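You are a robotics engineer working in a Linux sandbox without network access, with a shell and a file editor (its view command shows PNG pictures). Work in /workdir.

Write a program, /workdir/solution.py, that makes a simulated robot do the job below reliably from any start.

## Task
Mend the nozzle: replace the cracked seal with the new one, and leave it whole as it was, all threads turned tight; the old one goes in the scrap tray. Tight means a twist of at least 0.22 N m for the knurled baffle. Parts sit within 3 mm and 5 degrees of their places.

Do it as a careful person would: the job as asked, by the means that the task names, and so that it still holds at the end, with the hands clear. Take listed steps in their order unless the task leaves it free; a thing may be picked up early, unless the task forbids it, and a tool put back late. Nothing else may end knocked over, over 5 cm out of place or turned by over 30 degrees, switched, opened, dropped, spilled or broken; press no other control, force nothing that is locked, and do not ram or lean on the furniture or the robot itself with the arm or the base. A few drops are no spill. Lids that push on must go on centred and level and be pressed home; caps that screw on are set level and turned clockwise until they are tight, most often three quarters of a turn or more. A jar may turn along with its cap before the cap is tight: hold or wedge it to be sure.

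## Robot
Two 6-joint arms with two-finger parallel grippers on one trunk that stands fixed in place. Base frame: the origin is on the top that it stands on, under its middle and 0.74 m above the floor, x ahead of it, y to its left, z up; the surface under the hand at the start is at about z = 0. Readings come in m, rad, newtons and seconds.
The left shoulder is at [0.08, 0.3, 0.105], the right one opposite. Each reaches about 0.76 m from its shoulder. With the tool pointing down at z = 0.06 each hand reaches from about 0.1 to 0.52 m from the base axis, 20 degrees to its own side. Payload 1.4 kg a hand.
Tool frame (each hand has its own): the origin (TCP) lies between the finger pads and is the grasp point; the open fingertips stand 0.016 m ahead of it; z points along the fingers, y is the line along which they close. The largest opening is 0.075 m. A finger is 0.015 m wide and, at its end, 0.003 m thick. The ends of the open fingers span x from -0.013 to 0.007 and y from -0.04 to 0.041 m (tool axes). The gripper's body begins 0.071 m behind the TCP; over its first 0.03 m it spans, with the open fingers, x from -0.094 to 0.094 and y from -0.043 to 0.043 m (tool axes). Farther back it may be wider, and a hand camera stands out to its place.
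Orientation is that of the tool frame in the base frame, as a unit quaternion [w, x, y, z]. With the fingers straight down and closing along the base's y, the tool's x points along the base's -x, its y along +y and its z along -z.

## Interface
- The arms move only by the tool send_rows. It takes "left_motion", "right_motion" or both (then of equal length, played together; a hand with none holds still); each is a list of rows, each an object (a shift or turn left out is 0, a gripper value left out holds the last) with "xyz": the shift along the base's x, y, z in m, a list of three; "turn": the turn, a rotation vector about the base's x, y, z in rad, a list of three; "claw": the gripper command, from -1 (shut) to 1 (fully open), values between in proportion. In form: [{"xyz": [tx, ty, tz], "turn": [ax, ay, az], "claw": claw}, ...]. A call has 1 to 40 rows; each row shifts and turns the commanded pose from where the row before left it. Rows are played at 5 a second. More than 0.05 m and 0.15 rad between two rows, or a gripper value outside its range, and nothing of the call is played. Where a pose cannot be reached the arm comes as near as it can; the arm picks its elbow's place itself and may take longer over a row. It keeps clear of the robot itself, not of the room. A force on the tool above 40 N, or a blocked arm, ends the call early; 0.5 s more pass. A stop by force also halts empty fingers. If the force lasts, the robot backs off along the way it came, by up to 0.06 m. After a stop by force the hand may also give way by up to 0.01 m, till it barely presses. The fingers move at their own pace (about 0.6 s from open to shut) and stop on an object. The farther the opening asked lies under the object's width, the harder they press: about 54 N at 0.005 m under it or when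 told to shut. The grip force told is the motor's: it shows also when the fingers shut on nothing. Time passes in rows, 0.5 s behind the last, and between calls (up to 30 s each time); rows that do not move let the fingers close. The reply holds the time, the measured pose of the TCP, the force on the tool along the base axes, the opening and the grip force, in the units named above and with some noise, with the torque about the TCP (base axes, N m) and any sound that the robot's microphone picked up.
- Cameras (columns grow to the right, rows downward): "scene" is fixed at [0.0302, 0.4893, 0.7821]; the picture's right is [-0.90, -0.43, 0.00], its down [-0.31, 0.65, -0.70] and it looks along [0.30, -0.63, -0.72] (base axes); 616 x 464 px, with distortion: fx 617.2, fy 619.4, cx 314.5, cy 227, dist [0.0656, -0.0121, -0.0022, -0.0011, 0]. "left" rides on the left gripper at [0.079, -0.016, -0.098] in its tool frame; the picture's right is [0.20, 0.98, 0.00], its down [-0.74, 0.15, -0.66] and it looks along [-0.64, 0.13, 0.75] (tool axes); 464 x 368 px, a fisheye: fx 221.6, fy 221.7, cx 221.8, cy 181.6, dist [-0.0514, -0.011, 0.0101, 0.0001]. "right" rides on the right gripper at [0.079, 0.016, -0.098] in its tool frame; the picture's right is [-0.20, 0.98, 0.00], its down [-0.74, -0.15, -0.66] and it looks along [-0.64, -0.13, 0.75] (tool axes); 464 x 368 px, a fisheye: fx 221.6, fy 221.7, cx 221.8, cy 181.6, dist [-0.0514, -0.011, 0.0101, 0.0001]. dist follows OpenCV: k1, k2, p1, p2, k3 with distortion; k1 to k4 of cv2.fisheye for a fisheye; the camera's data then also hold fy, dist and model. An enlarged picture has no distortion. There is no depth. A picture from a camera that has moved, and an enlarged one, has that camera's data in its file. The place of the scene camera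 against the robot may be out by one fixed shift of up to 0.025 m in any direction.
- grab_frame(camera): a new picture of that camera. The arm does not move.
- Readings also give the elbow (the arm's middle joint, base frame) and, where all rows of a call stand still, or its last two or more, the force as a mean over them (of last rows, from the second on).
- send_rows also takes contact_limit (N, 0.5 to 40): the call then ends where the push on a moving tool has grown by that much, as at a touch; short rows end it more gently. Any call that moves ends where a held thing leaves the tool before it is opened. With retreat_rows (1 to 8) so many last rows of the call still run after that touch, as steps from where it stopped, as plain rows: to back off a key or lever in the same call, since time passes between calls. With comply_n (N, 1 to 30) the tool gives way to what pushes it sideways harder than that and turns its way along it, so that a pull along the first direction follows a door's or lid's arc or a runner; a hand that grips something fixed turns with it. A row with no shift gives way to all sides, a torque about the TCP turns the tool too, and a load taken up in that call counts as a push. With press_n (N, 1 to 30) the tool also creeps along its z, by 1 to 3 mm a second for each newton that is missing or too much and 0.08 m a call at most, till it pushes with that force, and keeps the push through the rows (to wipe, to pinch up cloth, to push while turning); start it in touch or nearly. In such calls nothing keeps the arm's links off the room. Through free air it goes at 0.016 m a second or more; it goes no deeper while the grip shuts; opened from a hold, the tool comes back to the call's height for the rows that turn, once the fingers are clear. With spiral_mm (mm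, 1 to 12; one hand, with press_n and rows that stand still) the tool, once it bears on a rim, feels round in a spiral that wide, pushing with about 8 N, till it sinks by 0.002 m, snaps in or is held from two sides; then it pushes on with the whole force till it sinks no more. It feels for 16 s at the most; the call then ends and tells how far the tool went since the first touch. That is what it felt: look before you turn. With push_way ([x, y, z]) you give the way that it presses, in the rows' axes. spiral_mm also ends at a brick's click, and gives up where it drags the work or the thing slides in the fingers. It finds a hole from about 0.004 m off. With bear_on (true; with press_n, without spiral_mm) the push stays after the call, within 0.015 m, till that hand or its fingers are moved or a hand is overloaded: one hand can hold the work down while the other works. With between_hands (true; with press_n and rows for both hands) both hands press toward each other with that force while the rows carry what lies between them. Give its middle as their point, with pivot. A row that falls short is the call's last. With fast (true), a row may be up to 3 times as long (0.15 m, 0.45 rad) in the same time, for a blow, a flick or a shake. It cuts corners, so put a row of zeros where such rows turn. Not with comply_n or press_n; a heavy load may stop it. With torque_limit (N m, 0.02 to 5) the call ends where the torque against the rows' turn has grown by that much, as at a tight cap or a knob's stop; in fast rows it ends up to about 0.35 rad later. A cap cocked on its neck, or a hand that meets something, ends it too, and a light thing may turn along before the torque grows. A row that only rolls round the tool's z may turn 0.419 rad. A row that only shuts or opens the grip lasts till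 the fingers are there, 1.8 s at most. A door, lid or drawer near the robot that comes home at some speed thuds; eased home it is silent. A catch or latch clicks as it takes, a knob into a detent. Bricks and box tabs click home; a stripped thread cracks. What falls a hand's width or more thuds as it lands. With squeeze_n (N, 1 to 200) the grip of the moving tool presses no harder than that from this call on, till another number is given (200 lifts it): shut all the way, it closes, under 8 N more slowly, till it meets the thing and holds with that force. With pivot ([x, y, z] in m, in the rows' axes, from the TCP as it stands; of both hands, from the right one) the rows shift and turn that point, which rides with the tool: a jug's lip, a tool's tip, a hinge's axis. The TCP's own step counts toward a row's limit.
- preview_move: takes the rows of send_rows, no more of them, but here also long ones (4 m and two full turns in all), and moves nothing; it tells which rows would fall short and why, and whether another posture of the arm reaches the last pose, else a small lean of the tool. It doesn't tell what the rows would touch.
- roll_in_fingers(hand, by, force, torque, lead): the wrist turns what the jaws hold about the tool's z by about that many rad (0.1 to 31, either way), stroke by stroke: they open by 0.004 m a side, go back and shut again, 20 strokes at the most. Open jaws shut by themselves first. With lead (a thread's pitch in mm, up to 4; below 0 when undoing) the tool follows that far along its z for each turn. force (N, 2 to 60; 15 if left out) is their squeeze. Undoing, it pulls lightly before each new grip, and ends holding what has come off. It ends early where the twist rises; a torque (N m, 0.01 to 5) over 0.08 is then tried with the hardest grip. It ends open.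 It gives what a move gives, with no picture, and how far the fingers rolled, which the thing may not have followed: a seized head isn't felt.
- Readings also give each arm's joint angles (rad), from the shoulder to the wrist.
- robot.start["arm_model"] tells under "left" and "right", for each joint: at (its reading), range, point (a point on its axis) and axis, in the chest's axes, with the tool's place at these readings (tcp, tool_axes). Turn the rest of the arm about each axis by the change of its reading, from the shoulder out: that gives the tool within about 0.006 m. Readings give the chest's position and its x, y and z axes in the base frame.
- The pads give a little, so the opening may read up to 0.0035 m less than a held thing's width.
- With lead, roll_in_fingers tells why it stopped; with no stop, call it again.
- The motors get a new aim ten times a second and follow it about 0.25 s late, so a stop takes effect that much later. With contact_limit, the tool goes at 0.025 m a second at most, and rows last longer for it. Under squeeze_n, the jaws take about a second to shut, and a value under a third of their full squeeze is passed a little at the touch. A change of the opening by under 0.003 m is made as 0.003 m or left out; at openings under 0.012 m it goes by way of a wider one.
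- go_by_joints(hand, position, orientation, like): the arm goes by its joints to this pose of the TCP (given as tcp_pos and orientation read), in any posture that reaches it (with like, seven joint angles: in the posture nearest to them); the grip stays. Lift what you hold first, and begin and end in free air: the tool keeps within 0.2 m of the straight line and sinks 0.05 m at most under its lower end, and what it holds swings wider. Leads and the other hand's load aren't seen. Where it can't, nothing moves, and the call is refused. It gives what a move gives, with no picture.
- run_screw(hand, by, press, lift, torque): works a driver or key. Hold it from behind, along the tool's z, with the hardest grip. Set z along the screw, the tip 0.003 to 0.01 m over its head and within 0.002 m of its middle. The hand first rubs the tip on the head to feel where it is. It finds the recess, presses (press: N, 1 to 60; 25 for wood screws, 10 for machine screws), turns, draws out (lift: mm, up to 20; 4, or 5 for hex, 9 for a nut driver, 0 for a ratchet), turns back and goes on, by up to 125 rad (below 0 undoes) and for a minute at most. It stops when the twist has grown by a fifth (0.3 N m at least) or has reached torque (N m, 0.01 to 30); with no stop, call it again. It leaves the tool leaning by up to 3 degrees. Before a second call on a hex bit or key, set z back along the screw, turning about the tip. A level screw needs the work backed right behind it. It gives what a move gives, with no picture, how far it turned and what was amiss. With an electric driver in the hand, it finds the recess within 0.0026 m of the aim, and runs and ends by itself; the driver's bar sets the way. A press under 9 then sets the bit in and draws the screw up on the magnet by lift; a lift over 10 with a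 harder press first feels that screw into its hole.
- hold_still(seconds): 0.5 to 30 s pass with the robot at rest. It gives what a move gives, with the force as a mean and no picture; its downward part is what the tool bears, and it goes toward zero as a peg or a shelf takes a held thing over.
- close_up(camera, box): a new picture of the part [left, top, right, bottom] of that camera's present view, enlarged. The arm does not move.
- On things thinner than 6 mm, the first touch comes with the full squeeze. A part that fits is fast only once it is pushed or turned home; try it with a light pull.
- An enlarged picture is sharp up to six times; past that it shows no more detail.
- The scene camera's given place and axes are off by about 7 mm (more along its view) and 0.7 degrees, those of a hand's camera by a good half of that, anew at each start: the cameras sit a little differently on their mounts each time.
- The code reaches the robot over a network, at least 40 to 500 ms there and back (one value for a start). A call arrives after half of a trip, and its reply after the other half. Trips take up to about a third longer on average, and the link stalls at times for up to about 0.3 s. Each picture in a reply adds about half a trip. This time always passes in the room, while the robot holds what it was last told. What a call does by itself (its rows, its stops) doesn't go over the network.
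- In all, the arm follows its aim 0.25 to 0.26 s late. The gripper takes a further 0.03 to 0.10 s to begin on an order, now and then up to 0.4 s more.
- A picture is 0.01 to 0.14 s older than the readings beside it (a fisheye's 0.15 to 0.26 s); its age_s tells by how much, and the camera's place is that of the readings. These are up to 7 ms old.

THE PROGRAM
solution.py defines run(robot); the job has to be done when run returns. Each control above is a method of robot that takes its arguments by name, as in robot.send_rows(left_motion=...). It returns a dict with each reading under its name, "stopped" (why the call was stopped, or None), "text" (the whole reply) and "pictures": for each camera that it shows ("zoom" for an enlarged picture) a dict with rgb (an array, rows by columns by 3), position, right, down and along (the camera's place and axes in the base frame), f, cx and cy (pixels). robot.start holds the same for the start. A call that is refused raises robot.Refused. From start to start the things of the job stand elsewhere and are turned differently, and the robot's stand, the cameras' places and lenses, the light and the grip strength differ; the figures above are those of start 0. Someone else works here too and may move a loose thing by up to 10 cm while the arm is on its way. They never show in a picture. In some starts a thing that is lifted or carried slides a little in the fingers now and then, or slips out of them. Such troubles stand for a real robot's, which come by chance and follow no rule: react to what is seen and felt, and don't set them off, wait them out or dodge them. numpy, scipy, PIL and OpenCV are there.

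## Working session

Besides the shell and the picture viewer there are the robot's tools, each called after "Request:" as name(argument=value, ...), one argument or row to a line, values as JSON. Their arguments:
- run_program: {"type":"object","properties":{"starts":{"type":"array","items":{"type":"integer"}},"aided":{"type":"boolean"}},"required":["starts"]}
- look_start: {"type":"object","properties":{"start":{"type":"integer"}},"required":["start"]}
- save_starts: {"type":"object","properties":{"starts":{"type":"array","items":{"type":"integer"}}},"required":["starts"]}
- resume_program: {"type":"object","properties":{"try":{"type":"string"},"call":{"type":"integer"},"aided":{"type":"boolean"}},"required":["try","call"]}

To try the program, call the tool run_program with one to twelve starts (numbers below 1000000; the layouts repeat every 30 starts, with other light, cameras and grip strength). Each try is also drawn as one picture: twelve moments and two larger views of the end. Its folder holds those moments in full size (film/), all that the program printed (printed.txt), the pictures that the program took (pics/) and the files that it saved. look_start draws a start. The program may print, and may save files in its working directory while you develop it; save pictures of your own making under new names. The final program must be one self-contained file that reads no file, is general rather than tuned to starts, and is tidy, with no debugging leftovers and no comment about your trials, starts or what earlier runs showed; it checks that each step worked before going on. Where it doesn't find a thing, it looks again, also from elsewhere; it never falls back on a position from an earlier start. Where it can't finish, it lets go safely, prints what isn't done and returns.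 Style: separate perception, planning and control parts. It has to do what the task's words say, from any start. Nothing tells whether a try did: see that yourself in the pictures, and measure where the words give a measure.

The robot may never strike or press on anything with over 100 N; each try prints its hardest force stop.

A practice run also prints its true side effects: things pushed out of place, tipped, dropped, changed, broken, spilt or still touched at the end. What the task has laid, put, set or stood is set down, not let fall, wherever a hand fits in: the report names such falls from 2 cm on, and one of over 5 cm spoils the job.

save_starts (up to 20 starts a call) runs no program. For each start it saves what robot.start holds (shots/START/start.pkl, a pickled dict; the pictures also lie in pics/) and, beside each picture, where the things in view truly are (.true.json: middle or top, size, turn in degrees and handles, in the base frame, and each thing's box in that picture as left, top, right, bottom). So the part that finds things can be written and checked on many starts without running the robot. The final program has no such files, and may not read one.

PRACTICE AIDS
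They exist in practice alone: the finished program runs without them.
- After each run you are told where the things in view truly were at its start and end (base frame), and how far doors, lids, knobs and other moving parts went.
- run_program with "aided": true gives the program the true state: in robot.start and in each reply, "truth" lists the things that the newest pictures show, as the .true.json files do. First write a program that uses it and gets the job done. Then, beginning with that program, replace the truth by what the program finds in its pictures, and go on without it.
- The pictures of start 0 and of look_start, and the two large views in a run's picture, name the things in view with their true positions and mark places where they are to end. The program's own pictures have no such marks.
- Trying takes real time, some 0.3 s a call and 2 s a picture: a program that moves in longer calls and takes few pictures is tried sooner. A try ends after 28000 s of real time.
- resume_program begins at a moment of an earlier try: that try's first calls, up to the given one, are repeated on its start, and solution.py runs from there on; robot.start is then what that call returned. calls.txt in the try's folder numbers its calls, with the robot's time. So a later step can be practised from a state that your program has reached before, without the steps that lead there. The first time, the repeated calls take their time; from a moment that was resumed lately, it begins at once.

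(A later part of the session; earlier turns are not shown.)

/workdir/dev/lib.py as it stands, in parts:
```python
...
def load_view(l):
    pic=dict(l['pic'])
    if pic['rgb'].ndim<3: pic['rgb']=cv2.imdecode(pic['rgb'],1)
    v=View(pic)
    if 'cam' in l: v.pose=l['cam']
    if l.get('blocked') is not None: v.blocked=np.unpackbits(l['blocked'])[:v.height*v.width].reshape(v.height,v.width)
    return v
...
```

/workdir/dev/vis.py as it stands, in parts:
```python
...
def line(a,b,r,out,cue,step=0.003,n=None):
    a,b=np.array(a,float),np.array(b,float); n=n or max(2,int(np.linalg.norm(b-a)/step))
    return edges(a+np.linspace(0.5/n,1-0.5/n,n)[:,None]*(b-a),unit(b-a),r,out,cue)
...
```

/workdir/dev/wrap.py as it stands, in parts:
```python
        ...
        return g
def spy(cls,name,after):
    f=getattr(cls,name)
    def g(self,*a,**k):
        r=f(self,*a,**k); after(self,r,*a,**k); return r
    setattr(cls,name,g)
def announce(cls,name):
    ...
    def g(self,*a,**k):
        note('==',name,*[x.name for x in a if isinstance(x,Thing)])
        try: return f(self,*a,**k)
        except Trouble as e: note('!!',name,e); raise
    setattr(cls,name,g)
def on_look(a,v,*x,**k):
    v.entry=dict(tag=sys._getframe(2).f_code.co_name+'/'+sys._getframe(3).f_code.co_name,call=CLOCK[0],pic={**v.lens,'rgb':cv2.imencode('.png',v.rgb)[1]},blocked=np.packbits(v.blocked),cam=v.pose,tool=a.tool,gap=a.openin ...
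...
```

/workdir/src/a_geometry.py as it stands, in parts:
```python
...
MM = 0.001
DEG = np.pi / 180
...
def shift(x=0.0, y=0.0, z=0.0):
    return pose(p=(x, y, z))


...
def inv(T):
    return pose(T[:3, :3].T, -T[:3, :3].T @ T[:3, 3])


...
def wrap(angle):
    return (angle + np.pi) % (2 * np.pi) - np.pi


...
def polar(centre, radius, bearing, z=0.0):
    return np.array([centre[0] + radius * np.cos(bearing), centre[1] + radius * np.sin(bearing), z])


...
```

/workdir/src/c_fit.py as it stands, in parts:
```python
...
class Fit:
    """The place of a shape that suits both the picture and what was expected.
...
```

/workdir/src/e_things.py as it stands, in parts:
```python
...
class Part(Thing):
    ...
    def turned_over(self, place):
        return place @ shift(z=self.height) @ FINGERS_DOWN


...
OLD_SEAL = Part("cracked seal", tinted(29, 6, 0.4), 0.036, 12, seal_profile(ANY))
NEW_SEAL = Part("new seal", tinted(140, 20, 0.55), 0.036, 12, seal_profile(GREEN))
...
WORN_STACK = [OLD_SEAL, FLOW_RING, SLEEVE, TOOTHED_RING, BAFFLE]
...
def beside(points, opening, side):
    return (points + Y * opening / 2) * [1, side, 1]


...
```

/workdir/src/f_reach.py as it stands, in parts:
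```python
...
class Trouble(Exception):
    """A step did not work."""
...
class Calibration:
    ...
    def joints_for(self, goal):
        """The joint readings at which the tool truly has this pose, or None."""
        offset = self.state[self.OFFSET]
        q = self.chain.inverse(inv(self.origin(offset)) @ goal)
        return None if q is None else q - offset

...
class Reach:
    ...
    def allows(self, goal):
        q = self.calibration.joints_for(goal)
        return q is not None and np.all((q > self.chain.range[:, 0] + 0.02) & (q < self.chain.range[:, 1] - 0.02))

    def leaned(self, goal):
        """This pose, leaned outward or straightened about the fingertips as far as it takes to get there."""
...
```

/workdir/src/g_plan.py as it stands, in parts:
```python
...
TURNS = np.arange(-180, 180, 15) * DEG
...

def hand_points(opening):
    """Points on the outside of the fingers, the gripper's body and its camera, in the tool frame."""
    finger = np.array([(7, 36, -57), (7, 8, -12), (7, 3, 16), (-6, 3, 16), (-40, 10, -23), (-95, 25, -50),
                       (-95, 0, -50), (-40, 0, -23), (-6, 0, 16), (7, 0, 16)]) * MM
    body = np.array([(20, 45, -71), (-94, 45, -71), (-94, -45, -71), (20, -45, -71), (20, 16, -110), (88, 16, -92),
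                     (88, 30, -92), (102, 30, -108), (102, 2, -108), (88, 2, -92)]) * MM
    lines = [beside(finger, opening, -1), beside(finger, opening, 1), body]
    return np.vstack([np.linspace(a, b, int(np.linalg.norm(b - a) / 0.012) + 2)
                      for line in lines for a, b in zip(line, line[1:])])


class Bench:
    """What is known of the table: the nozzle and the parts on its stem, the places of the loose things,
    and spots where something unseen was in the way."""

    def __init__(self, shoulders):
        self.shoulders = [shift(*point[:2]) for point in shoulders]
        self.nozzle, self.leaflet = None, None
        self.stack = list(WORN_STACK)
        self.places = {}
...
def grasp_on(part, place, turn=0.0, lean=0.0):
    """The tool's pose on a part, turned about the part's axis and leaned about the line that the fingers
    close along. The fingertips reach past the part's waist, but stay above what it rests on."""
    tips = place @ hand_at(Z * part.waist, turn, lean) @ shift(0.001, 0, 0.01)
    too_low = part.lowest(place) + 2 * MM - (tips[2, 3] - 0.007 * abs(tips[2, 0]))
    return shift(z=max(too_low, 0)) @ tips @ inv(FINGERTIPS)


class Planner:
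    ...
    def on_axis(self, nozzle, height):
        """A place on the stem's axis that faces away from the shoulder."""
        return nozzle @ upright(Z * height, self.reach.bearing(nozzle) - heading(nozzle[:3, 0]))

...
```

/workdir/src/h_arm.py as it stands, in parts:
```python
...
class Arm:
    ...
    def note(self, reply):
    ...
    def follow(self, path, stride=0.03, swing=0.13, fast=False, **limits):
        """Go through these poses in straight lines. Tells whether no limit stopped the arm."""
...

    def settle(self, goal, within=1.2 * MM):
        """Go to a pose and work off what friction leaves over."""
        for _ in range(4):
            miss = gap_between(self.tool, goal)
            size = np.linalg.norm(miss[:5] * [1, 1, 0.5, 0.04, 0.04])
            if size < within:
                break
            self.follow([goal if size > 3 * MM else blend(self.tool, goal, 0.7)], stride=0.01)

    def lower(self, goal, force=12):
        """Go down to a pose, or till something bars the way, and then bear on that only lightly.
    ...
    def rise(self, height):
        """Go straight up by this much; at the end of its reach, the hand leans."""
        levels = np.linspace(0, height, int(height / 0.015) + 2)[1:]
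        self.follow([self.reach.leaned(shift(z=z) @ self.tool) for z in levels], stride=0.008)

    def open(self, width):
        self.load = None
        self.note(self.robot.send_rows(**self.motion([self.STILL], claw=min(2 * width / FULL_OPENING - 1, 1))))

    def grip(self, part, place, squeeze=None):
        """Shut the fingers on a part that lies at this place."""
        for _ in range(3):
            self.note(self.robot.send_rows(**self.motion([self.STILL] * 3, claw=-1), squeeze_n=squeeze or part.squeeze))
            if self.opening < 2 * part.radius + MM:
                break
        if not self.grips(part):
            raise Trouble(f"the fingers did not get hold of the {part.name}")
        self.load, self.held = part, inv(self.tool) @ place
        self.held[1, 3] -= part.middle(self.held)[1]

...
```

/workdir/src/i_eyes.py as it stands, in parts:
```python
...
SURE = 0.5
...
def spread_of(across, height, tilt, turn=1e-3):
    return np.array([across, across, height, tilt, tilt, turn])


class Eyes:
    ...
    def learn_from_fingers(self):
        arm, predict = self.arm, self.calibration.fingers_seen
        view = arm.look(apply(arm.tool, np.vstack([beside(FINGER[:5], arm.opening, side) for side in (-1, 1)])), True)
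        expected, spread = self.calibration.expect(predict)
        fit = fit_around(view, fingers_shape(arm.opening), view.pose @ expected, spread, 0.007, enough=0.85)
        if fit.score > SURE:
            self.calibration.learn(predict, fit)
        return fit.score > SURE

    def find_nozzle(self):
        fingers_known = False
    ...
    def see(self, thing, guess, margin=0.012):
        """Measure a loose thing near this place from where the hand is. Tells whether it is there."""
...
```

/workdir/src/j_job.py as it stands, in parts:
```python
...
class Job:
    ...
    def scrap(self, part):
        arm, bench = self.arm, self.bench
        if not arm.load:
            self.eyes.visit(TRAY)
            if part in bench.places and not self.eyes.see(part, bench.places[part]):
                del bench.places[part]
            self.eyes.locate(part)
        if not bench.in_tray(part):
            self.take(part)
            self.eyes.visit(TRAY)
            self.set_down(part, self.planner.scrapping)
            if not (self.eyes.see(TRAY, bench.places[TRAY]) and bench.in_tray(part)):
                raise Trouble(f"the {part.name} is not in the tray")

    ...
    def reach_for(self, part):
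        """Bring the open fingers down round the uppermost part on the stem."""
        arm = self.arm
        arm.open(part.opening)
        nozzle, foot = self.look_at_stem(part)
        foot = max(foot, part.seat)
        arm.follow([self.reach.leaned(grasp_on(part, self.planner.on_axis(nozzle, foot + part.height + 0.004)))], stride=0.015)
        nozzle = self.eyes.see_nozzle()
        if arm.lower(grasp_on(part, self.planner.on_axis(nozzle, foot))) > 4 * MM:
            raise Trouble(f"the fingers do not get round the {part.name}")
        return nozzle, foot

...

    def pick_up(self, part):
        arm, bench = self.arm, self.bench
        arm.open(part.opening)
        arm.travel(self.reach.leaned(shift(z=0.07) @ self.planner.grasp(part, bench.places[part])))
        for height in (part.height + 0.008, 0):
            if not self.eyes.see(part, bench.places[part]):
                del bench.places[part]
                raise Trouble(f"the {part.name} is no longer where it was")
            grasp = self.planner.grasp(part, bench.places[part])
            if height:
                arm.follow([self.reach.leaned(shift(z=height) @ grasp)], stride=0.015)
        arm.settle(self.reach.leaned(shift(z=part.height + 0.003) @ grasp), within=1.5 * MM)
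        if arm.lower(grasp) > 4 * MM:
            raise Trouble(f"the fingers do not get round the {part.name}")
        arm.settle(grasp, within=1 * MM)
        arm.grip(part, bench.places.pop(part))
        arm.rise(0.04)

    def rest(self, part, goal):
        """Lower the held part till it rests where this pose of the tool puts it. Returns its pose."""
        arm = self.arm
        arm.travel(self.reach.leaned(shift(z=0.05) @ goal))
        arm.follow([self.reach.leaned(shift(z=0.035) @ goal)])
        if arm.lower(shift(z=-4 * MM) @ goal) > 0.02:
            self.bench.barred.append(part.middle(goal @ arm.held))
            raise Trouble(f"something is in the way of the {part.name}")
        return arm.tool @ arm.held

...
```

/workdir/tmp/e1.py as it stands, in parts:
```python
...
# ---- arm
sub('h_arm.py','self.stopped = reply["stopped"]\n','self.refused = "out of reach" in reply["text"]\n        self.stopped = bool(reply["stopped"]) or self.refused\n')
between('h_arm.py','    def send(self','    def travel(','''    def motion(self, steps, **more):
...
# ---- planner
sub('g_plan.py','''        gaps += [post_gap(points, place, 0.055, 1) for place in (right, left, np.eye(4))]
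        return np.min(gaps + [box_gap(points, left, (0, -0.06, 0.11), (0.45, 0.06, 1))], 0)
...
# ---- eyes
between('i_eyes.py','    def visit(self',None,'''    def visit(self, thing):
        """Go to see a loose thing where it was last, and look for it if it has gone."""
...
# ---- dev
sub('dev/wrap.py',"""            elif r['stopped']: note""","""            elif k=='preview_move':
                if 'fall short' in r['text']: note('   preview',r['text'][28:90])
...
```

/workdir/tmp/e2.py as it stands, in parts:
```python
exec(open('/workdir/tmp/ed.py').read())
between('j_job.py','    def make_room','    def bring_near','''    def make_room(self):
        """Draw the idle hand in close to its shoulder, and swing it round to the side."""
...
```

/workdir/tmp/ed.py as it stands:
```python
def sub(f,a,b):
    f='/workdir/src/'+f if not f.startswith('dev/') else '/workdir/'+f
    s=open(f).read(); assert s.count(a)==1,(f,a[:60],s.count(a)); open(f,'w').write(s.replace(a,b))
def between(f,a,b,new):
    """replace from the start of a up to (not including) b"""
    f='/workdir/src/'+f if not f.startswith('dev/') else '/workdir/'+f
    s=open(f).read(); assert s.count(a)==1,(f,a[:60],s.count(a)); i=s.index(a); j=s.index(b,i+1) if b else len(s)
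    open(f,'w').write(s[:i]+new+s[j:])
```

View /workdir/tmp/a.png

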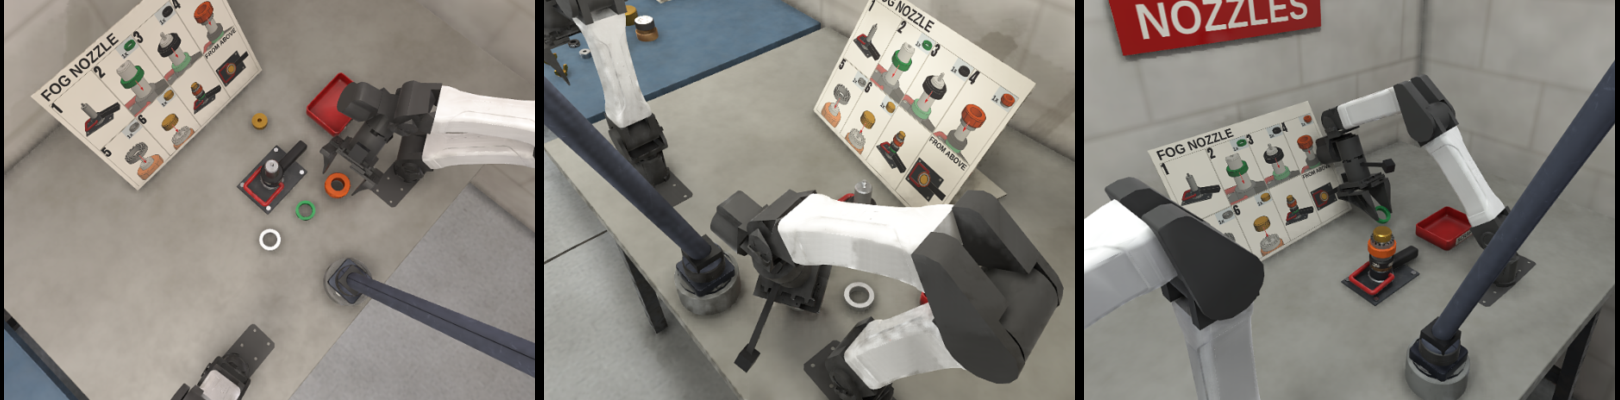

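```bash
cd /workdir && cat > tmp/e.py <<'E'
exec(open('/workdir/tmp/ed.py').read())
between('g_plan.py','def hand_points','class Bench','''def hand_points(opening):
    """Points on the outside of the fingers, the gripper's body, its camera and the wrist, in the tool frame."""
    finger = np.array([(7, 36, -57), (7, 8, -12), (7, 3, 16), (-6, 3, 16), (-40, 10, -23), (-95, 25, -50),
                       (-95, 0, -50), (-40, 0, -23), (-6, 0, 16), (7, 0, 16)]) * MM
    body = np.array([(20, 45, -71), (-94, 45, -71), (-94, -45, -71), (20, -45, -71), (20, 16, -110), (88, 16, -92),
                     (88, 30, -92), (102, 30, -108), (102, 2, -108), (88, 2, -92)]) * MM
    lines = [beside(finger, opening, -1), beside(finger, opening, 1), body]
    points = [np.linspace(a, b, int(np.linalg.norm(b - a) / 0.012) + 2) for line in lines for a, b in zip(line, line[1:])]
    wrist = [polar((0, 0), radius, turn, z) for radius, z in ((0.035, -0.13), (0.08, -0.18), (0.07, -0.27)) for turn in TURNS[::3]]
    return np.vstack(points + wrist)


''')
sub('f_reach.py','''        q = self.calibration.joints_for(goal)
        return q is not None and np.all((q > self.chain.range[:, 0] + 0.02) & (q < self.chain.range[:, 1] - 0.02))''',
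'''        """Whether the joints reach a pose with some play left; a leaning hand needs more, since it sags."""
        q, play = self.calibration.joints_for(goal), 0.02 + 0.12 * np.hypot(*goal[:2, 2])
        return q is not None and np.all((q > self.chain.range[:, 0] + play) & (q < self.chain.range[:, 1] - play))''')
between('j_job.py','    def pick_up(self','    def rest(','''    def pick_up(self, part):
        arm, places = self.arm, self.bench.places
        arm.open(part.opening)
        grip = inv(places[part]) @ self.planner.grasp(part, places[part])
        for move, height in ((arm.travel, 0.07), (arm.approach, part.height + 0.008)):
            move(self.reach.leaned(shift(z=height) @ places[part] @ grip))
            if not self.eyes.see(part, places[part]):
                raise Trouble(f"the {part.name} is no longer where it was")
        grasp = places[part] @ grip
        arm.settle(self.reach.leaned(shift(z=part.height + 0.003) @ grasp), within=1.5 * MM)
        if arm.lower(grasp) > 5 * MM:
            del places[part]
            raise Trouble(f"the fingers do not get round the {part.name}")
        arm.settle(grasp, within=1 * MM)
        arm.grip(part, places.pop(part))
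        arm.rise(0.04)

''')
sub('h_arm.py','''    def settle(self''','''    def approach(self, goal):
        self.follow([goal], stride=0.015)

    def settle(self''')
sub('j_job.py','''arm.follow([self.reach.leaned(grasp_on(part, self.planner.on_axis(nozzle, foot + part.height + 0.004)))], stride=0.015)''',
'''arm.approach(self.reach.leaned(grasp_on(part, self.planner.on_axis(nozzle, foot + part.height + 0.004))))''')
sub('j_job.py','''arm.follow([self.reach.leaned(shift(z=0.035) @ goal)])''','''arm.approach(self.reach.leaned(shift(z=0.03) @ goal))''')
sub('i_eyes.py','''        if fit.score > SURE:
            self.bench.places[thing] = fit.place
        return fit.score > SURE

    def find''','''        self.bench.places.pop(thing, None)
        if fit.score > SURE:
            self.bench.places[thing] = fit.place
        return fit.score > SURE

    def find''')
sub('j_job.py','''            if part in bench.places and not self.eyes.see(part, bench.places[part]):
                del bench.places[part]
''','''            if part in bench.places:
                self.eyes.see(part, bench.places[part])
''')
sub('h_arm.py','did not get hold of the {part.name}")','did not get hold of the {part.name}")')
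sub('dev/wrap.py',"def spy(cls,name,after):","""def spy(cls,name,after):""")
sub('dev/wrap.py',"except Trouble as e: note('!!',name,e); raise","""except Trouble as e:
            if not hasattr(e,'said'): note('!!',name,e,'gap',JOB[0].arm.opening); e.said=1
            raise""")
E
python3 tmp/e.py
cat > tmp/tw.py <<'E'
exec(open('/workdir/dev/lib.py').read())
if len(sys.argv)>2: exec(open(sys.argv[2]).read())
parts={p.name:p for p in WORN_STACK+[NEW_SEAL]}
res={}
for d in sorted(sum((glob.glob(f'/workdir/runs/{r}_*') for r in sys.argv[1].split(',')),[])):
    L=pickle.load(open(d+'/log.pkl','rb'))
    for l in L:
        for f in l['fits']:
            p=parts.get(f['name']); t=l['truth'].get(f['name'])
            if not p or p is OLD_SEAL or not t or l['load'] or t['foot_top_z'][0]>.003 or f['score']<.3: continue
            if (t['tilt']>90)!=(f['place'][2,2]<0) or 5<t['tilt']<175: continue
            key=(p.name,t['tilt']>90)
            if len(res.get(key,[]))>=22: continue
            v=load_view(l); sp=spread_of(.01,.005,1*DEG)
            a=Fit(v,p.shape,f['place'],sp); b=max((Fit(v,p.shape,p.turned_over(f['place'])@shift(z=z),sp) for z in (0,-.003,.003)),key=lambda x:x.score)
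            res.setdefault(key,[]).append((a.score,b.score))
for k,r in sorted(res.items()):
    r=np.array(r); print(k,'score min/med %.2f %.2f'%(r[:,0].min(),np.median(r[:,0])),'lead',np.sort((100*(r[:,0]-r[:,1])).round().astype(int)))
E
python3 tmp/tw.py 028,029,020
```

```text
('flow ring', False) score min/med 0.49 0.59 lead [ 3  3  5  6  9  9 11 12 12 14 17 17 19 22 22 25 26 27 31 31 36 38]
('knurled baffle', False) score min/med 0.55 0.73 lead [-12  -7  -7  -5  -5  -1  -1   0   0   3   3   4   4   4   5   5   6   7  14  14  19  29]
('knurled baffle', True) score min/med 0.69 0.86 lead [21 27 31 32 32 33 34 36 37 39 41]
('new seal', False) score min/med 0.80 0.85 lead [15 18 20 22 24 24 25 26 26 27 27 27 28 29 29 30 30 30 30 30 31 32]
('new seal', True) score min/med 0.76 0.85 lead [ 8 19 21 24 25 27 29 32 32 33 34 34 35 36 36 39]
('pattern sleeve', False) score min/med 0.86 0.92 lead [39 41 41 44 44 44 44 44 45 45 45 46 46 46 47 47 47 48 48 48 49 49]
('toothed ring', False) score min/med 0.64 0.80 lead [ 7  8 11 12 13 13 14 14 14 14 14 14 15 15 15 15 16 16 18 19 20 25]
('toothed ring', True) score min/med 0.60 0.85 lead [ 5 18 31 32 33 34 37 38 43 43 44]
```

```bash
cd /workdir && ls -la . src dev tmp | head -120 && wc -l src/*.py && cat mk.sh
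```

```text
.:
total 136
drwxr-xr-x 11 agent agent  4096 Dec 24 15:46 .
drwxr-xr-x 22 root  root   4096 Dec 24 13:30 ..
-rw-r--r--  1 agent agent    39 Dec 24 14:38 .gitignore
drwxr-xr-x  2 agent agent  4096 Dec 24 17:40 __pycache__
drwxr-xr-x  4 agent agent  4096 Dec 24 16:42 bak
drwxr-xr-x  2 agent agent  4096 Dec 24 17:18 dev
-rwxr-xr-x  1 agent agent   104 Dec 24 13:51 mk.sh
drwxr-xr-x  2 agent agent  4096 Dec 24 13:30 pics
drwxr-xr-x 81 agent agent  4096 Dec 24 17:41 runs
drwxr-xr-x 31 agent agent  4096 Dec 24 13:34 shots
-rw-r--r--  1 agent agent 82083 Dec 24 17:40 solution.py
drwxr-xr-x  2 agent agent  4096 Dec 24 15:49 src
drwxr-xr-x  3 agent agent  4096 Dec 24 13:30 start0
drwxr-xr-x  2 agent agent  4096 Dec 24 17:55 tmp

dev:
total 108
drwxr-xr-x  2 agent agent 4096 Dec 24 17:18 .
drwxr-xr-x 11 agent agent 4096 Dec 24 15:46 ..
-rw-r--r--  1 agent agent 2883 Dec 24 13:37 base.py
-rw-r--r--  1 agent agent 1417 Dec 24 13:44 calib.py
-rw-r--r--  1 agent agent  966 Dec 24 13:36 e1.py
-rw-r--r--  1 agent agent  413 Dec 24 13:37 e2.py
-rw-r--r--  1 agent agent 1167 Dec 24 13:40 e3.py
-rw-r--r--  1 agent agent  841 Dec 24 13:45 e4.py
-rw-r--r--  1 agent agent  457 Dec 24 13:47 e5.py
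-rw-r--r--  1 agent agent 2020 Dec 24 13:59 e6.py
-rw-r--r--  1 agent agent 3157 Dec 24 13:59 e7.py
-rw-r--r--  1 agent agent 1756 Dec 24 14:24 e8.py
-rw-r--r--  1 agent agent  716 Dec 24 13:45 kin.py
-rw-r--r--  1 agent agent 1315 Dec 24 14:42 lib.py
-rw-r--r--  1 agent agent  484 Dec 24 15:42 mix.py
-rw-r--r--  1 agent agent  390 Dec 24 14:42 pics.py
-rw-r--r--  1 agent agent 1970 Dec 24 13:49 shapes.py
-rw-r--r--  1 agent agent  340 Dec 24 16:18 t1.py
-rw-r--r--  1 agent agent  905 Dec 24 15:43 t2.py
-rw-r--r--  1 agent agent  476 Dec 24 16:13 t3.py
-rw-r--r--  1 agent agent 1155 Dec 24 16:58 t4.py
-rw-r--r--  1 agent agent 1222 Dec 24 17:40 t5.py
-rw-r--r--  1 agent agent  713 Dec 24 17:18 t6.py
-rw-r--r--  1 agent agent 7556 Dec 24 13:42 vis.py
-rw-r--r--  1 agent agent 4872 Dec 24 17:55 wrap.py

src:
total 100
drwxr-xr-x  2 agent agent  4096 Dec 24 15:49 .
drwxr-xr-x 11 agent agent  4096 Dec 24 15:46 ..
-rw-r--r--  1 agent agent  2752 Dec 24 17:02 a_geometry.py
-rw-r--r--  1 agent agent  5959 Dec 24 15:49 b_shapes.py
-rw-r--r--  1 agent agent  7394 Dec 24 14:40 c_fit.py
-rw-r--r--  1 agent agent  4330 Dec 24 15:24 d_search.py
-rw-r--r--  1 agent agent  6072 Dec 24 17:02 e_things.py
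-rw-r--r--  1 agent agent  8108 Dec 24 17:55 f_reach.py
-rw-r--r--  1 agent agent 11013 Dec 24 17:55 g_plan.py
-rw-r--r--  1 agent agent  7121 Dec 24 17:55 h_arm.py
-rw-r--r--  1 agent agent  9362 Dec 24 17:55 i_eyes.py
-rw-r--r--  1 agent agent 14269 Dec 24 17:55 j_job.py

tmp:
total 163076
drwxr-xr-x  2 agent agent     4096 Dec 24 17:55 .
drwxr-xr-x 11 agent agent     4096 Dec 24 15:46 ..
-rw-r--r--  1 agent agent      922 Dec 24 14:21 D.pkl
-rw-r--r--  1 agent agent      225 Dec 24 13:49 F.pkl
-rw-r--r--  1 agent agent   765940 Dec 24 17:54 a.png
-rw-r--r--  1 agent agent  3059124 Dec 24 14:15 a1.png
-rw-r--r--  1 agent agent  3016086 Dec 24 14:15 a2.png
-rw-r--r--  1 agent agent  2979116 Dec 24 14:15 a3.png
-rw-r--r--  1 agent agent  2985398 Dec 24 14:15 a4.png
-rw-r--r--  1 agent agent    49428 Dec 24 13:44 arm1.pkl
-rw-r--r--  1 agent agent      918 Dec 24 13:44 arm1.py
-rw-r--r--  1 agent agent     1097 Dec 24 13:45 arm2.py
-rw-r--r--  1 agent agent     3632 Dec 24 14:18 c1.py
-rw-r--r--  1 agent agent     3725 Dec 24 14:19 c2.py
-rw-r--r--  1 agent agent     3775 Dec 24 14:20 c3.py
-rw-r--r--  1 agent agent     1357 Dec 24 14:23 c4.py
-rw-r--r--  1 agent agent      648 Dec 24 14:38 c5.py
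-rw-r--r--  1 agent agent 34993015 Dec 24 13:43 cal1.pkl
-rw-r--r--  1 agent agent     1070 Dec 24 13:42 cal1.py
-rw-r--r--  1 agent agent     1164 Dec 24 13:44 cal2.py
-rw-r--r--  1 agent agent     3906 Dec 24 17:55 e.py
-rw-r--r--  1 agent agent    16029 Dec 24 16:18 e1.py
-rw-r--r--  1 agent agent      615 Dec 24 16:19 e2.py
-rw-r--r--  1 agent agent      497 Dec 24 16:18 ed.py
-rw-r--r--  1 agent agent   981278 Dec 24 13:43 f11.png
-rw-r--r--  1 agent agent  1019100 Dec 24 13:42 f4.png
-rw-r--r--  1 agent agent      988 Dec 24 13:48 fin.py
-rw-r--r--  1 agent agent     2142 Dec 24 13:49 fin2.py
-rw-r--r--  1 agent agent      823 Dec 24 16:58 h.py
-rw-r--r--  1 agent agent      993 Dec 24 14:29 h1.py
-rw-r--r--  1 agent agent   101138 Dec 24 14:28 k1.pkl
-rw-r--r--  1 agent agent     1815 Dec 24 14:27 k1.py
-rw-r--r--  1 agent agent      575 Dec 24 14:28 k2.py
-rw-r--r--  1 agent agent     2486 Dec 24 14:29 k3.py
-rw-r--r--  1 agent agent     1610 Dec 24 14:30 k4.py
-rw-r--r--  1 agent agent  5133270 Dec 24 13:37 l.pkl
-rw-r--r--  1 agent agent      406 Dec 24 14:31 l1.py
-rw-r--r--  1 agent agent     1551 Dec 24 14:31 l2.py
-rw-r--r--  1 agent agent  2483807 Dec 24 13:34 m0.png
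-rw-r--r--  1 agent agent  2501690 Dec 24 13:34 m1.png
-rw-r--r--  1 agent agent  2436982 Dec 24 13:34 m2.png
-rw-r--r--  1 agent agent      311 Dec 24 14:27 m2.py
-rw-r--r--  1 agent agent  2573830 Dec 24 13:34 m3.png
-rw-r--r--  1 agent agent  2148809 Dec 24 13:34 m4.png
-rw-r--r--  1 agent agent      657 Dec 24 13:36 mlog.py
-rw-r--r--  1 agent agent      852 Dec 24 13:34 mont.py
-rw-r--r--  1 agent agent      495 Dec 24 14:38 q1.py
-rw-r--r--  1 agent agent     2001 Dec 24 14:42 q2.py
-rw-r--r--  1 agent agent      640 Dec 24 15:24 q3.py
-rw-r--r--  1 agent agent      575 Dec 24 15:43 q4.py
-rw-r--r--  1 agent agent     1609 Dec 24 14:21 r1.py
-rw-r--r--  1 agent agent      973 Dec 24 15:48 s1.py
-rw-r--r--  1 agent agent      685 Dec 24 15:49 s2.py
-rw-r--r--  1 agent agent      594 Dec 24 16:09 s3.py
-rw-r--r--  1 agent agent 99541621 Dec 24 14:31 survey.pkl
-rw-r--r--  1 agent agent      815 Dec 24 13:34 tab.py
-rw-r--r--  1 agent agent     1496 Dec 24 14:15 top.py
-rw-r--r--  1 agent agent     1693 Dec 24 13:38 tri.py
  118 src/a_geometry.py
  122 src/b_shapes.py
  140 src/c_fit.py
   91 src/d_search.py
  120 src/e_things.py
  173 src/f_reach.py
  204 src/g_plan.py
  152 src/h_arm.py
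  175 src/i_eyes.py
  310 src/j_job.py
 1605 total
#!/bin/bash
cd /workdir; cat src/*.py dev/wrap.py "$@" > solution.py; python3 -m py_compile solution.py
```

```bash
cd /workdir && cat src/a_*.py src/b_*.py src/c_*.py
```

```text
"""Replace the cracked seal of a fog nozzle with the new one and put the nozzle together again."""
import heapq
import itertools

import cv2
import numpy as np
from scipy.spatial import ConvexHull
from scipy.spatial.transform import Rotation

# ======================================================================================
# Geometry: poses are 4 x 4 matrices, lengths are in metres and angles in radians
# ======================================================================================

MM = 0.001
DEG = np.pi / 180
X, Y, Z = np.eye(3)


def unit(v):
    return v / (np.linalg.norm(v, axis=-1, keepdims=True) + 1e-12)


def rot(vector):
    return cv2.Rodrigues(np.asarray(vector, float))[0]


def rotvec(R):
    return Rotation.from_matrix(R).as_rotvec()


def pose(R=np.eye(3), p=(0, 0, 0)):
    T = np.eye(4)
    T[:3, :3], T[:3, 3] = R, p
    return T


def shift(x=0.0, y=0.0, z=0.0):
    return pose(p=(x, y, z))


def upright(p, yaw=0.0):
    return pose(rot(Z * yaw), p)


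def inv(T):
    return pose(T[:3, :3].T, -T[:3, :3].T @ T[:3, 3])


def apply(T, points):
    return np.asarray(points) @ T[:3, :3].T + T[:3, 3]


def twist(x):
    return pose(rot(x[3:]), x[:3])


def untwist(T):
    return np.r_[T[:3, 3], rotvec(T[:3, :3])]


def gap_between(T, goal):
    """Shift and turn, in the outer frame's axes, that lead from one pose to another."""
    return np.r_[goal[:3, 3] - T[:3, 3], rotvec(goal[:3, :3] @ T[:3, :3].T)]


def blend(T, goal, share):
    d = gap_between(T, goal) * share
    return pose(rot(d[3:]) @ T[:3, :3], T[:3, 3] + d[:3])


def nearest_rotation(M):
    U, _, Vt = np.linalg.svd(M)
    return U @ Vt


def wrap(angle):
    return (angle + np.pi) % (2 * np.pi) - np.pi


def heading(v):
    return np.arctan2(v[1], v[0])


def tilt_of(T):
    return np.arccos(np.clip(T[2, 2], -1, 1))


def apart(a, b):
    """Distance between two points, seen from above."""
    return float(np.hypot(a[0] - b[0], a[1] - b[1]))


def jacobian(function, size, step=1e-5):
    base = function(np.zeros(size))
    return np.stack([(function(d * step) - base) / step for d in np.eye(size)], -1)


FINGERS_DOWN = pose(np.diag([-1.0, 1.0, -1.0]))


def hand_at(p, yaw, lean=0.0):
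    """Tool pose with the fingers down and the camera looking along yaw; they lean that way too."""
    return upright(p, yaw) @ pose(rot(-Y * lean)) @ FINGERS_DOWN


def polar(centre, radius, bearing, z=0.0):
    return np.array([centre[0] + radius * np.cos(bearing), centre[1] + radius * np.sin(bearing), z])


def yaw_of_hand(T):
    return heading(np.cross(T[:3, 1], Z))


def lean_on(held):
    """How far the hand leans from the axis of a part that has this pose in the tool frame."""
    return np.arctan2(-held[0, 2], -held[2, 2])


# ======================================================================================
# Perception, part 1: the shapes of things
# ======================================================================================

# How the colour on the inner side of an outline differs from that on its outer side.
ANY = (0, 0, 0)
DARK = (-0.577, -0.577, -0.577)
LIGHT = (0.577, 0.577, 0.577)
RED = (1, -0.8, -0.2)
ORANGE = (0.7, 0, -0.7)
GOLD = (0.4, 0.4, -0.8)
GREEN = (-0.9, 0.9, 0)


def edge_points(centre, tangent, radius, outward, cue, shown=True):
    """Rows of: centre (3), tangent (3), rounding radius, outward way (3), colour cue (3), shown."""
    n = len(centre)
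    tangent, outward, cue = (np.broadcast_to(v, (n, 3)) for v in (tangent, outward, cue))
    return np.c_[centre, tangent, np.full(n, radius), outward, cue, np.broadcast_to(shown, n)]


def edge(a, b, outward, cue, n, radius=0.0, shown=True):
    a, b = np.array(a, float), np.array(b, float)
    along = (np.arange(n)[:, None] + 0.5) / n
    return edge_points(a + along * (b - a), unit(b - a), radius, outward, cue, shown)


def slab_span(start, way, low, high):
    way = np.where(abs(way) < 1e-9, 1e-9, way)
    a, b = (np.asarray(low) - start) / way, (np.asarray(high) - start) / way
    return np.minimum(a, b), np.maximum(a, b)


def behind_box(eye, points, low, high):
    enter, leave = slab_span(eye, points - eye, low, high)
    return np.minimum(leave.min(1), 1) > np.maximum(enter.max(1), 0)


def behind_tube(eye, points, radius, bore, low, high):
    way = points - eye
    a, b, c = (way[:, :2] ** 2).sum(1) + 1e-15, way[:, :2] @ eye[:2], eye[:2] @ eye[:2]
    square = b * b - a * (c - radius ** 2)
    root = np.sqrt(np.maximum(square, 0))
    enter, leave = slab_span(eye[2], way[:, 2], low, high)
    enter = np.maximum(np.maximum((-b - root) / a, enter), 0)
    leave = np.minimum(np.minimum((-b + root) / a, leave), 1)
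    widest = np.maximum(*(a * t * t + 2 * b * t + c for t in (enter, leave)))
    return (square > 0) & (leave > enter) & (widest > bore ** 2)


class Lathe:
    """A round body. Its profile lists corners (radius in mm, height in mm, cue or None), from the
    bottom of the bore round the outside to the top of the bore. A corner with a colour cue is looked
    for where it bounds the body, one with the cue ANY also where it shows as a crease."""

    def __init__(self, profile, z=0.0, n=56):
        self.corners = np.array([c[:2] for c in profile], float) * MM + [0, z]
        self.cues = [c[2] for c in profile]
        self.n = n

    def outline(self, eye):
        corners, rows = self.corners, [np.zeros((0, 14))]
        side = unit(np.roll(corners, -1, 0) - corners)
        normal = np.c_[side[:, 1], -side[:, 0]]
        angle = heading(eye) + (np.arange(self.n) + 0.5) * 2 * np.pi / self.n
        radial = np.c_[np.cos(angle), np.sin(angle), 0 * angle]
        tangent = np.c_[-radial[:, 1], radial[:, 0], 0 * angle]
        for i, ((r, z), cue) in enumerate(zip(corners, self.cues)):
            if cue is None:
                continue
            circle = radial * r + Z * z
            before, after = (radial * normal[k, 0] + Z * normal[k, 1] for k in (i - 1, i))
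            facing_before, facing_after = (((eye - circle) * n).sum(1) for n in (before, after))
            outward = unit(before * abs(facing_after)[:, None] + after * abs(facing_before)[:, None])
            shown = np.maximum(facing_before, facing_after) > 0 if cue == ANY else facing_before * facing_after < 0
            rows.append(edge_points(circle, tangent, 0, outward, cue, shown))
            if i + 1 < len(corners) and self.cues[i + 1] and normal[i, 0] > 0.9:
                r1, z1 = corners[i + 1]
                cosine = (r - (eye[2] - z) * normal[i, 1] / normal[i, 0]) / np.hypot(*eye[:2])
                for sign in (-1, 1):
                    out = rot(Z * (heading(eye) + sign * np.arccos(np.clip(cosine, -1, 1))))[:, 0]
                    rows.append(edge(out * r + Z * z, out * r1 + Z * z1, out, cue,
                                     int((z1 - z) / 0.0026) + 1, shown=abs(cosine) < 1))
        return np.vstack(rows)

    def hides(self, eye, points, grow=-0.4 * MM):
        hidden = np.zeros(len(points), bool)
        bore = min(self.corners[0, 0], self.corners[-1, 0])
        bottom, top = self.corners[:, 1].min() - grow, self.corners[:, 1].max() + grow
        for (r0, z0), (r1, z1) in zip(self.corners[:-1], self.corners[1:]):
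            if z1 - z0 > 0.5 * MM:
                radius = (min(r0, r1) if grow < 0 else max(r0, r1)) + grow
                hidden |= behind_tube(eye, points, radius, bore - grow if bore else 0,
                                      max(z0 - max(grow, 0), bottom), min(z1 + max(grow, 0), top))
        return hidden


class Shape:
    """Round bodies and straight edges whose outline can be looked for, and boxes that hide some."""

    def __init__(self, lathes=(), edges=(), boxes=()):
        self.lathes, self.edges, self.boxes = list(lathes), list(edges), boxes

    def outline(self, eye):
        """Points, tangents, outward normals, cues, visibility and owner (index of the lathe)."""
        groups = [lathe.outline(eye) for lathe in self.lathes] + self.edges
        owner = np.repeat(np.arange(len(groups)), [len(g) for g in groups])
        rows = np.vstack(groups)
        normal = unit(np.cross(rows[:, 3:6], rows[:, :3] - eye))
        normal *= np.where((normal * rows[:, 7:10]).sum(1) < 0, -1, 1)[:, None]
        points = rows[:, :3] + rows[:, 6:7] * normal
        return points, rows[:, 3:6], normal, rows[:, 10:13], (rows[:, 13] > 0) & ~self.hides(eye, points), owner

    def hides(self, eye, points, grow=-0.4 * MM):
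        hidden = np.zeros(len(points), bool)
        for lathe in self.lathes:
            hidden |= lathe.hides(eye, points, grow)
        for low, high in self.boxes:
            hidden |= behind_box(eye, points, low, high)
        return hidden


# ======================================================================================
# Perception, part 2: fitting outlines to pictures
# ======================================================================================

class View:
    """A picture with its lens and pose. Points are given in the camera's frame (right, down, along)."""

    def __init__(self, picture):
        self.lens = picture
        self.rgb = picture["rgb"]
        self.height, self.width = self.rgb.shape[:2]
        axes = np.c_[picture["right"], picture["down"], picture["along"]]
        self.pose = pose(nearest_rotation(axes), picture["position"])
        self.smooth = cv2.GaussianBlur(self.rgb.astype(np.float32), (0, 0), 0.7)
        self.level = max(float(np.median(self.smooth)), 30.0)
        self.blocked = np.zeros(self.rgb.shape[:2], np.uint8)

    def pixels(self, points):
        x, y, z = np.moveaxis(np.asarray(points), -1, 0)
        k = self.lens.get("dist")
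        if self.lens.get("model") == "fisheye":
            r = np.hypot(x, y) + 1e-12
            t = np.minimum(np.arctan2(r, z), 1.5)
            t = t * (1 + k[0] * t ** 2 + k[1] * t ** 4 + k[2] * t ** 6 + k[3] * t ** 8)
            u, v = t * x / r, t * y / r
        else:
            u, v = (np.clip(w / np.maximum(z, 1e-3), -3, 3) for w in (x, y))
            if k is not None:
                r2 = np.minimum(u * u + v * v, 1.5)
                gain = 1 + k[0] * r2 + k[1] * r2 ** 2 + k[4] * r2 ** 3
                u, v = (u * gain + 2 * k[2] * u * v + k[3] * (r2 + 2 * u * u),
                        v * gain + k[2] * (r2 + 2 * v * v) + 2 * k[3] * u * v)
        f = self.lens["f"]
        return np.stack([self.lens["cx"] + f * u, self.lens["cy"] + self.lens.get("fy", f) * v], -1)

    def shows(self, uv):
        u, v = np.moveaxis(uv, -1, 0)
        inside = (u > 3) & (v > 3) & (u < self.width - 4) & (v < self.height - 4)
        return inside & (self.blocked[np.where(inside, v, 0).astype(int), np.where(inside, u, 0).astype(int)] == 0)

    def colours(self, uv):
        flat = uv.astype(np.float32).reshape(len(uv), -1, 2)
        found = cv2.remap(self.smooth, flat[..., 0], flat[..., 1], cv2.INTER_LINEAR, borderMode=cv2.BORDER_REPLICATE)
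        return found.reshape(*uv.shape[:-1], 3)

    def block(self, points):
        """Leave out of account what lies within this outline, given in the base frame."""
        points = apply(inv(self.pose), points)
        corners = [self.pixels(np.linspace(a, b, 6)) for a, b in zip(points, np.roll(points, -1, 0))]
        polygon = [np.vstack(corners).round().astype(np.int32)]
        cv2.fillPoly(self.blocked, polygon, 1)
        cv2.polylines(self.blocked, polygon, True, 1, 7)


def project_outline(view, T, points, tangent, normal):
    uv = view.pixels(apply(T, points))
    along = unit(view.pixels(apply(T, points + tangent * 1e-4)) - uv)
    across = np.c_[along[:, 1], -along[:, 0]]
    across *= np.sign(((view.pixels(apply(T, points + normal * 1e-4)) - uv) * across).sum(1))[:, None]
    return uv, along, across


def contrast(view, inner, outer, cue):
    """How well the step between two colours suits the cue."""
    step = (inner - outer) / ((inner + outer).mean(-1, keepdims=True) / 4 + view.level / 2)
    return np.where(cue.any(-1), (step * cue).sum(-1), np.linalg.norm(step, axis=-1))


def trace_edges(view, uv, along, across, cue, reach):
    """For each point, the distance (pixels) to the likeliest edge across it, and that edge's weight."""
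    steps = np.arange(-reach - 1.5, reach + 1.51, 0.5)
    grid = (uv[:, None, None] + across[:, None, None] * steps[:, None, None]
            + along[:, None, None] * np.array([-1.5, 0, 1.5])[:, None])
    colour = view.colours(grid).mean(2)
    strength, steps = contrast(view, colour[:, :-4], colour[:, 4:], cue[:, None]), steps[2:-2]
    left, mid, right = strength[:, :-2], strength[:, 1:-1], strength[:, 2:]
    peak = (mid >= left) & (mid > right) & (mid > 0.05)
    merit = peak * np.sqrt(np.clip(mid, 0, 0.6)) * np.exp(-0.5 * (steps[1:-1] / reach) ** 2)
    best = np.arange(len(uv)), merit.argmax(1)
    found = merit[best] > 0
    bend = np.minimum(left[best] - 2 * mid[best] + right[best], -1e-9)
    offset = steps[1:-1][best[1]] + 0.25 * (left[best] - right[best]) / bend
    return np.where(found, offset, 0), np.where(found, np.minimum(mid[best] / 0.2, 1), 0)


class Fit:
    """The place of a shape that suits both the picture and what was expected.

    spread is the covariance, or the standard deviations, of the expected place in the shape's frame.
    Edges are looked for within reach of where they lie at the start. cover lists other shapes, with
    their places, that may hide this one."""

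    def __init__(self, view, shape, expected, spread, reach=3 * MM, start=None, cover=()):
        prior = np.linalg.inv(spread) if np.ndim(spread) == 2 else np.diag(np.array(spread) ** -2.0)
        place = expected if start is None else start
        widest = reach * view.lens["f"] / np.linalg.norm(place[:3, 3] - view.pose[:3, 3])
        for band in [*np.geomspace(max(widest, 3), 2, 3 + int(np.log2(max(widest, 3) / 3))).round(), 2]:
            T = inv(view.pose) @ place
            points, tangent, normal, cue, shown, self.owner = shape.outline(inv(T)[:3, 3])
            for other, at in cover:
                shown &= ~other.hides((inv(at) @ view.pose)[:3, 3], apply(inv(at) @ place, points), 1.5 * MM)
            uv, along, across = project_outline(view, T, points, tangent, normal)
            shown &= view.shows(uv)
            offset, weight = trace_edges(view, uv, along, across, cue, band)
            weight = weight * shown
            J = jacobian(lambda d: (view.pixels(apply(T @ twist(d), points)) * across).sum(1), 6)
            away, step = untwist(inv(expected) @ place), np.zeros(6)
            for cut in band * np.array([1.2, 0.8, 0.6, 0.6]):
                w = weight * np.clip(1 - ((offset - J @ step) / cut) ** 2, 0, 1) ** 2 / max(1, band / 3) ** 2
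                self.information = J.T @ (J * w[:, None])
                step = np.linalg.solve(self.information + prior, J.T @ (w * offset) - prior @ away)
            place = place @ twist(step)
        self.place, self.in_camera, self.shown, self.uv = place, inv(view.pose) @ place, shown, uv
        self.support = weight * (abs(offset - J @ step) < 1)
        self.score = self.support.sum() / max(shown.sum(), 30)

    def score_of(self, index):
        """The share of one round body's visible outline that the picture bears out."""
        own = self.owner == index
        return self.support[own].sum() / max(self.shown[own].sum(), 10)


def best_of(fits, enough):
    """The best of these fits; they are only worked out until one is good enough."""
    best = None
    for fit in fits:
        if best is None or fit.score > best.score:
            best = fit
        if best.score > enough:
            break
    return best


def fit_around(view, shape, expected, spread, step, rings=1, enough=0.75, cover=()):
    """The best fit from a grid of starts round the expected place."""
    grid = sorted(itertools.product(range(-rings, rings + 1), repeat=2), key=lambda cell: np.hypot(*cell))
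    starts = (expected @ shift(i * step, j * step) for i, j in grid)
    return best_of((Fit(view, shape, expected, spread, 0.8 * step, start, cover) for start in starts), enough)
```

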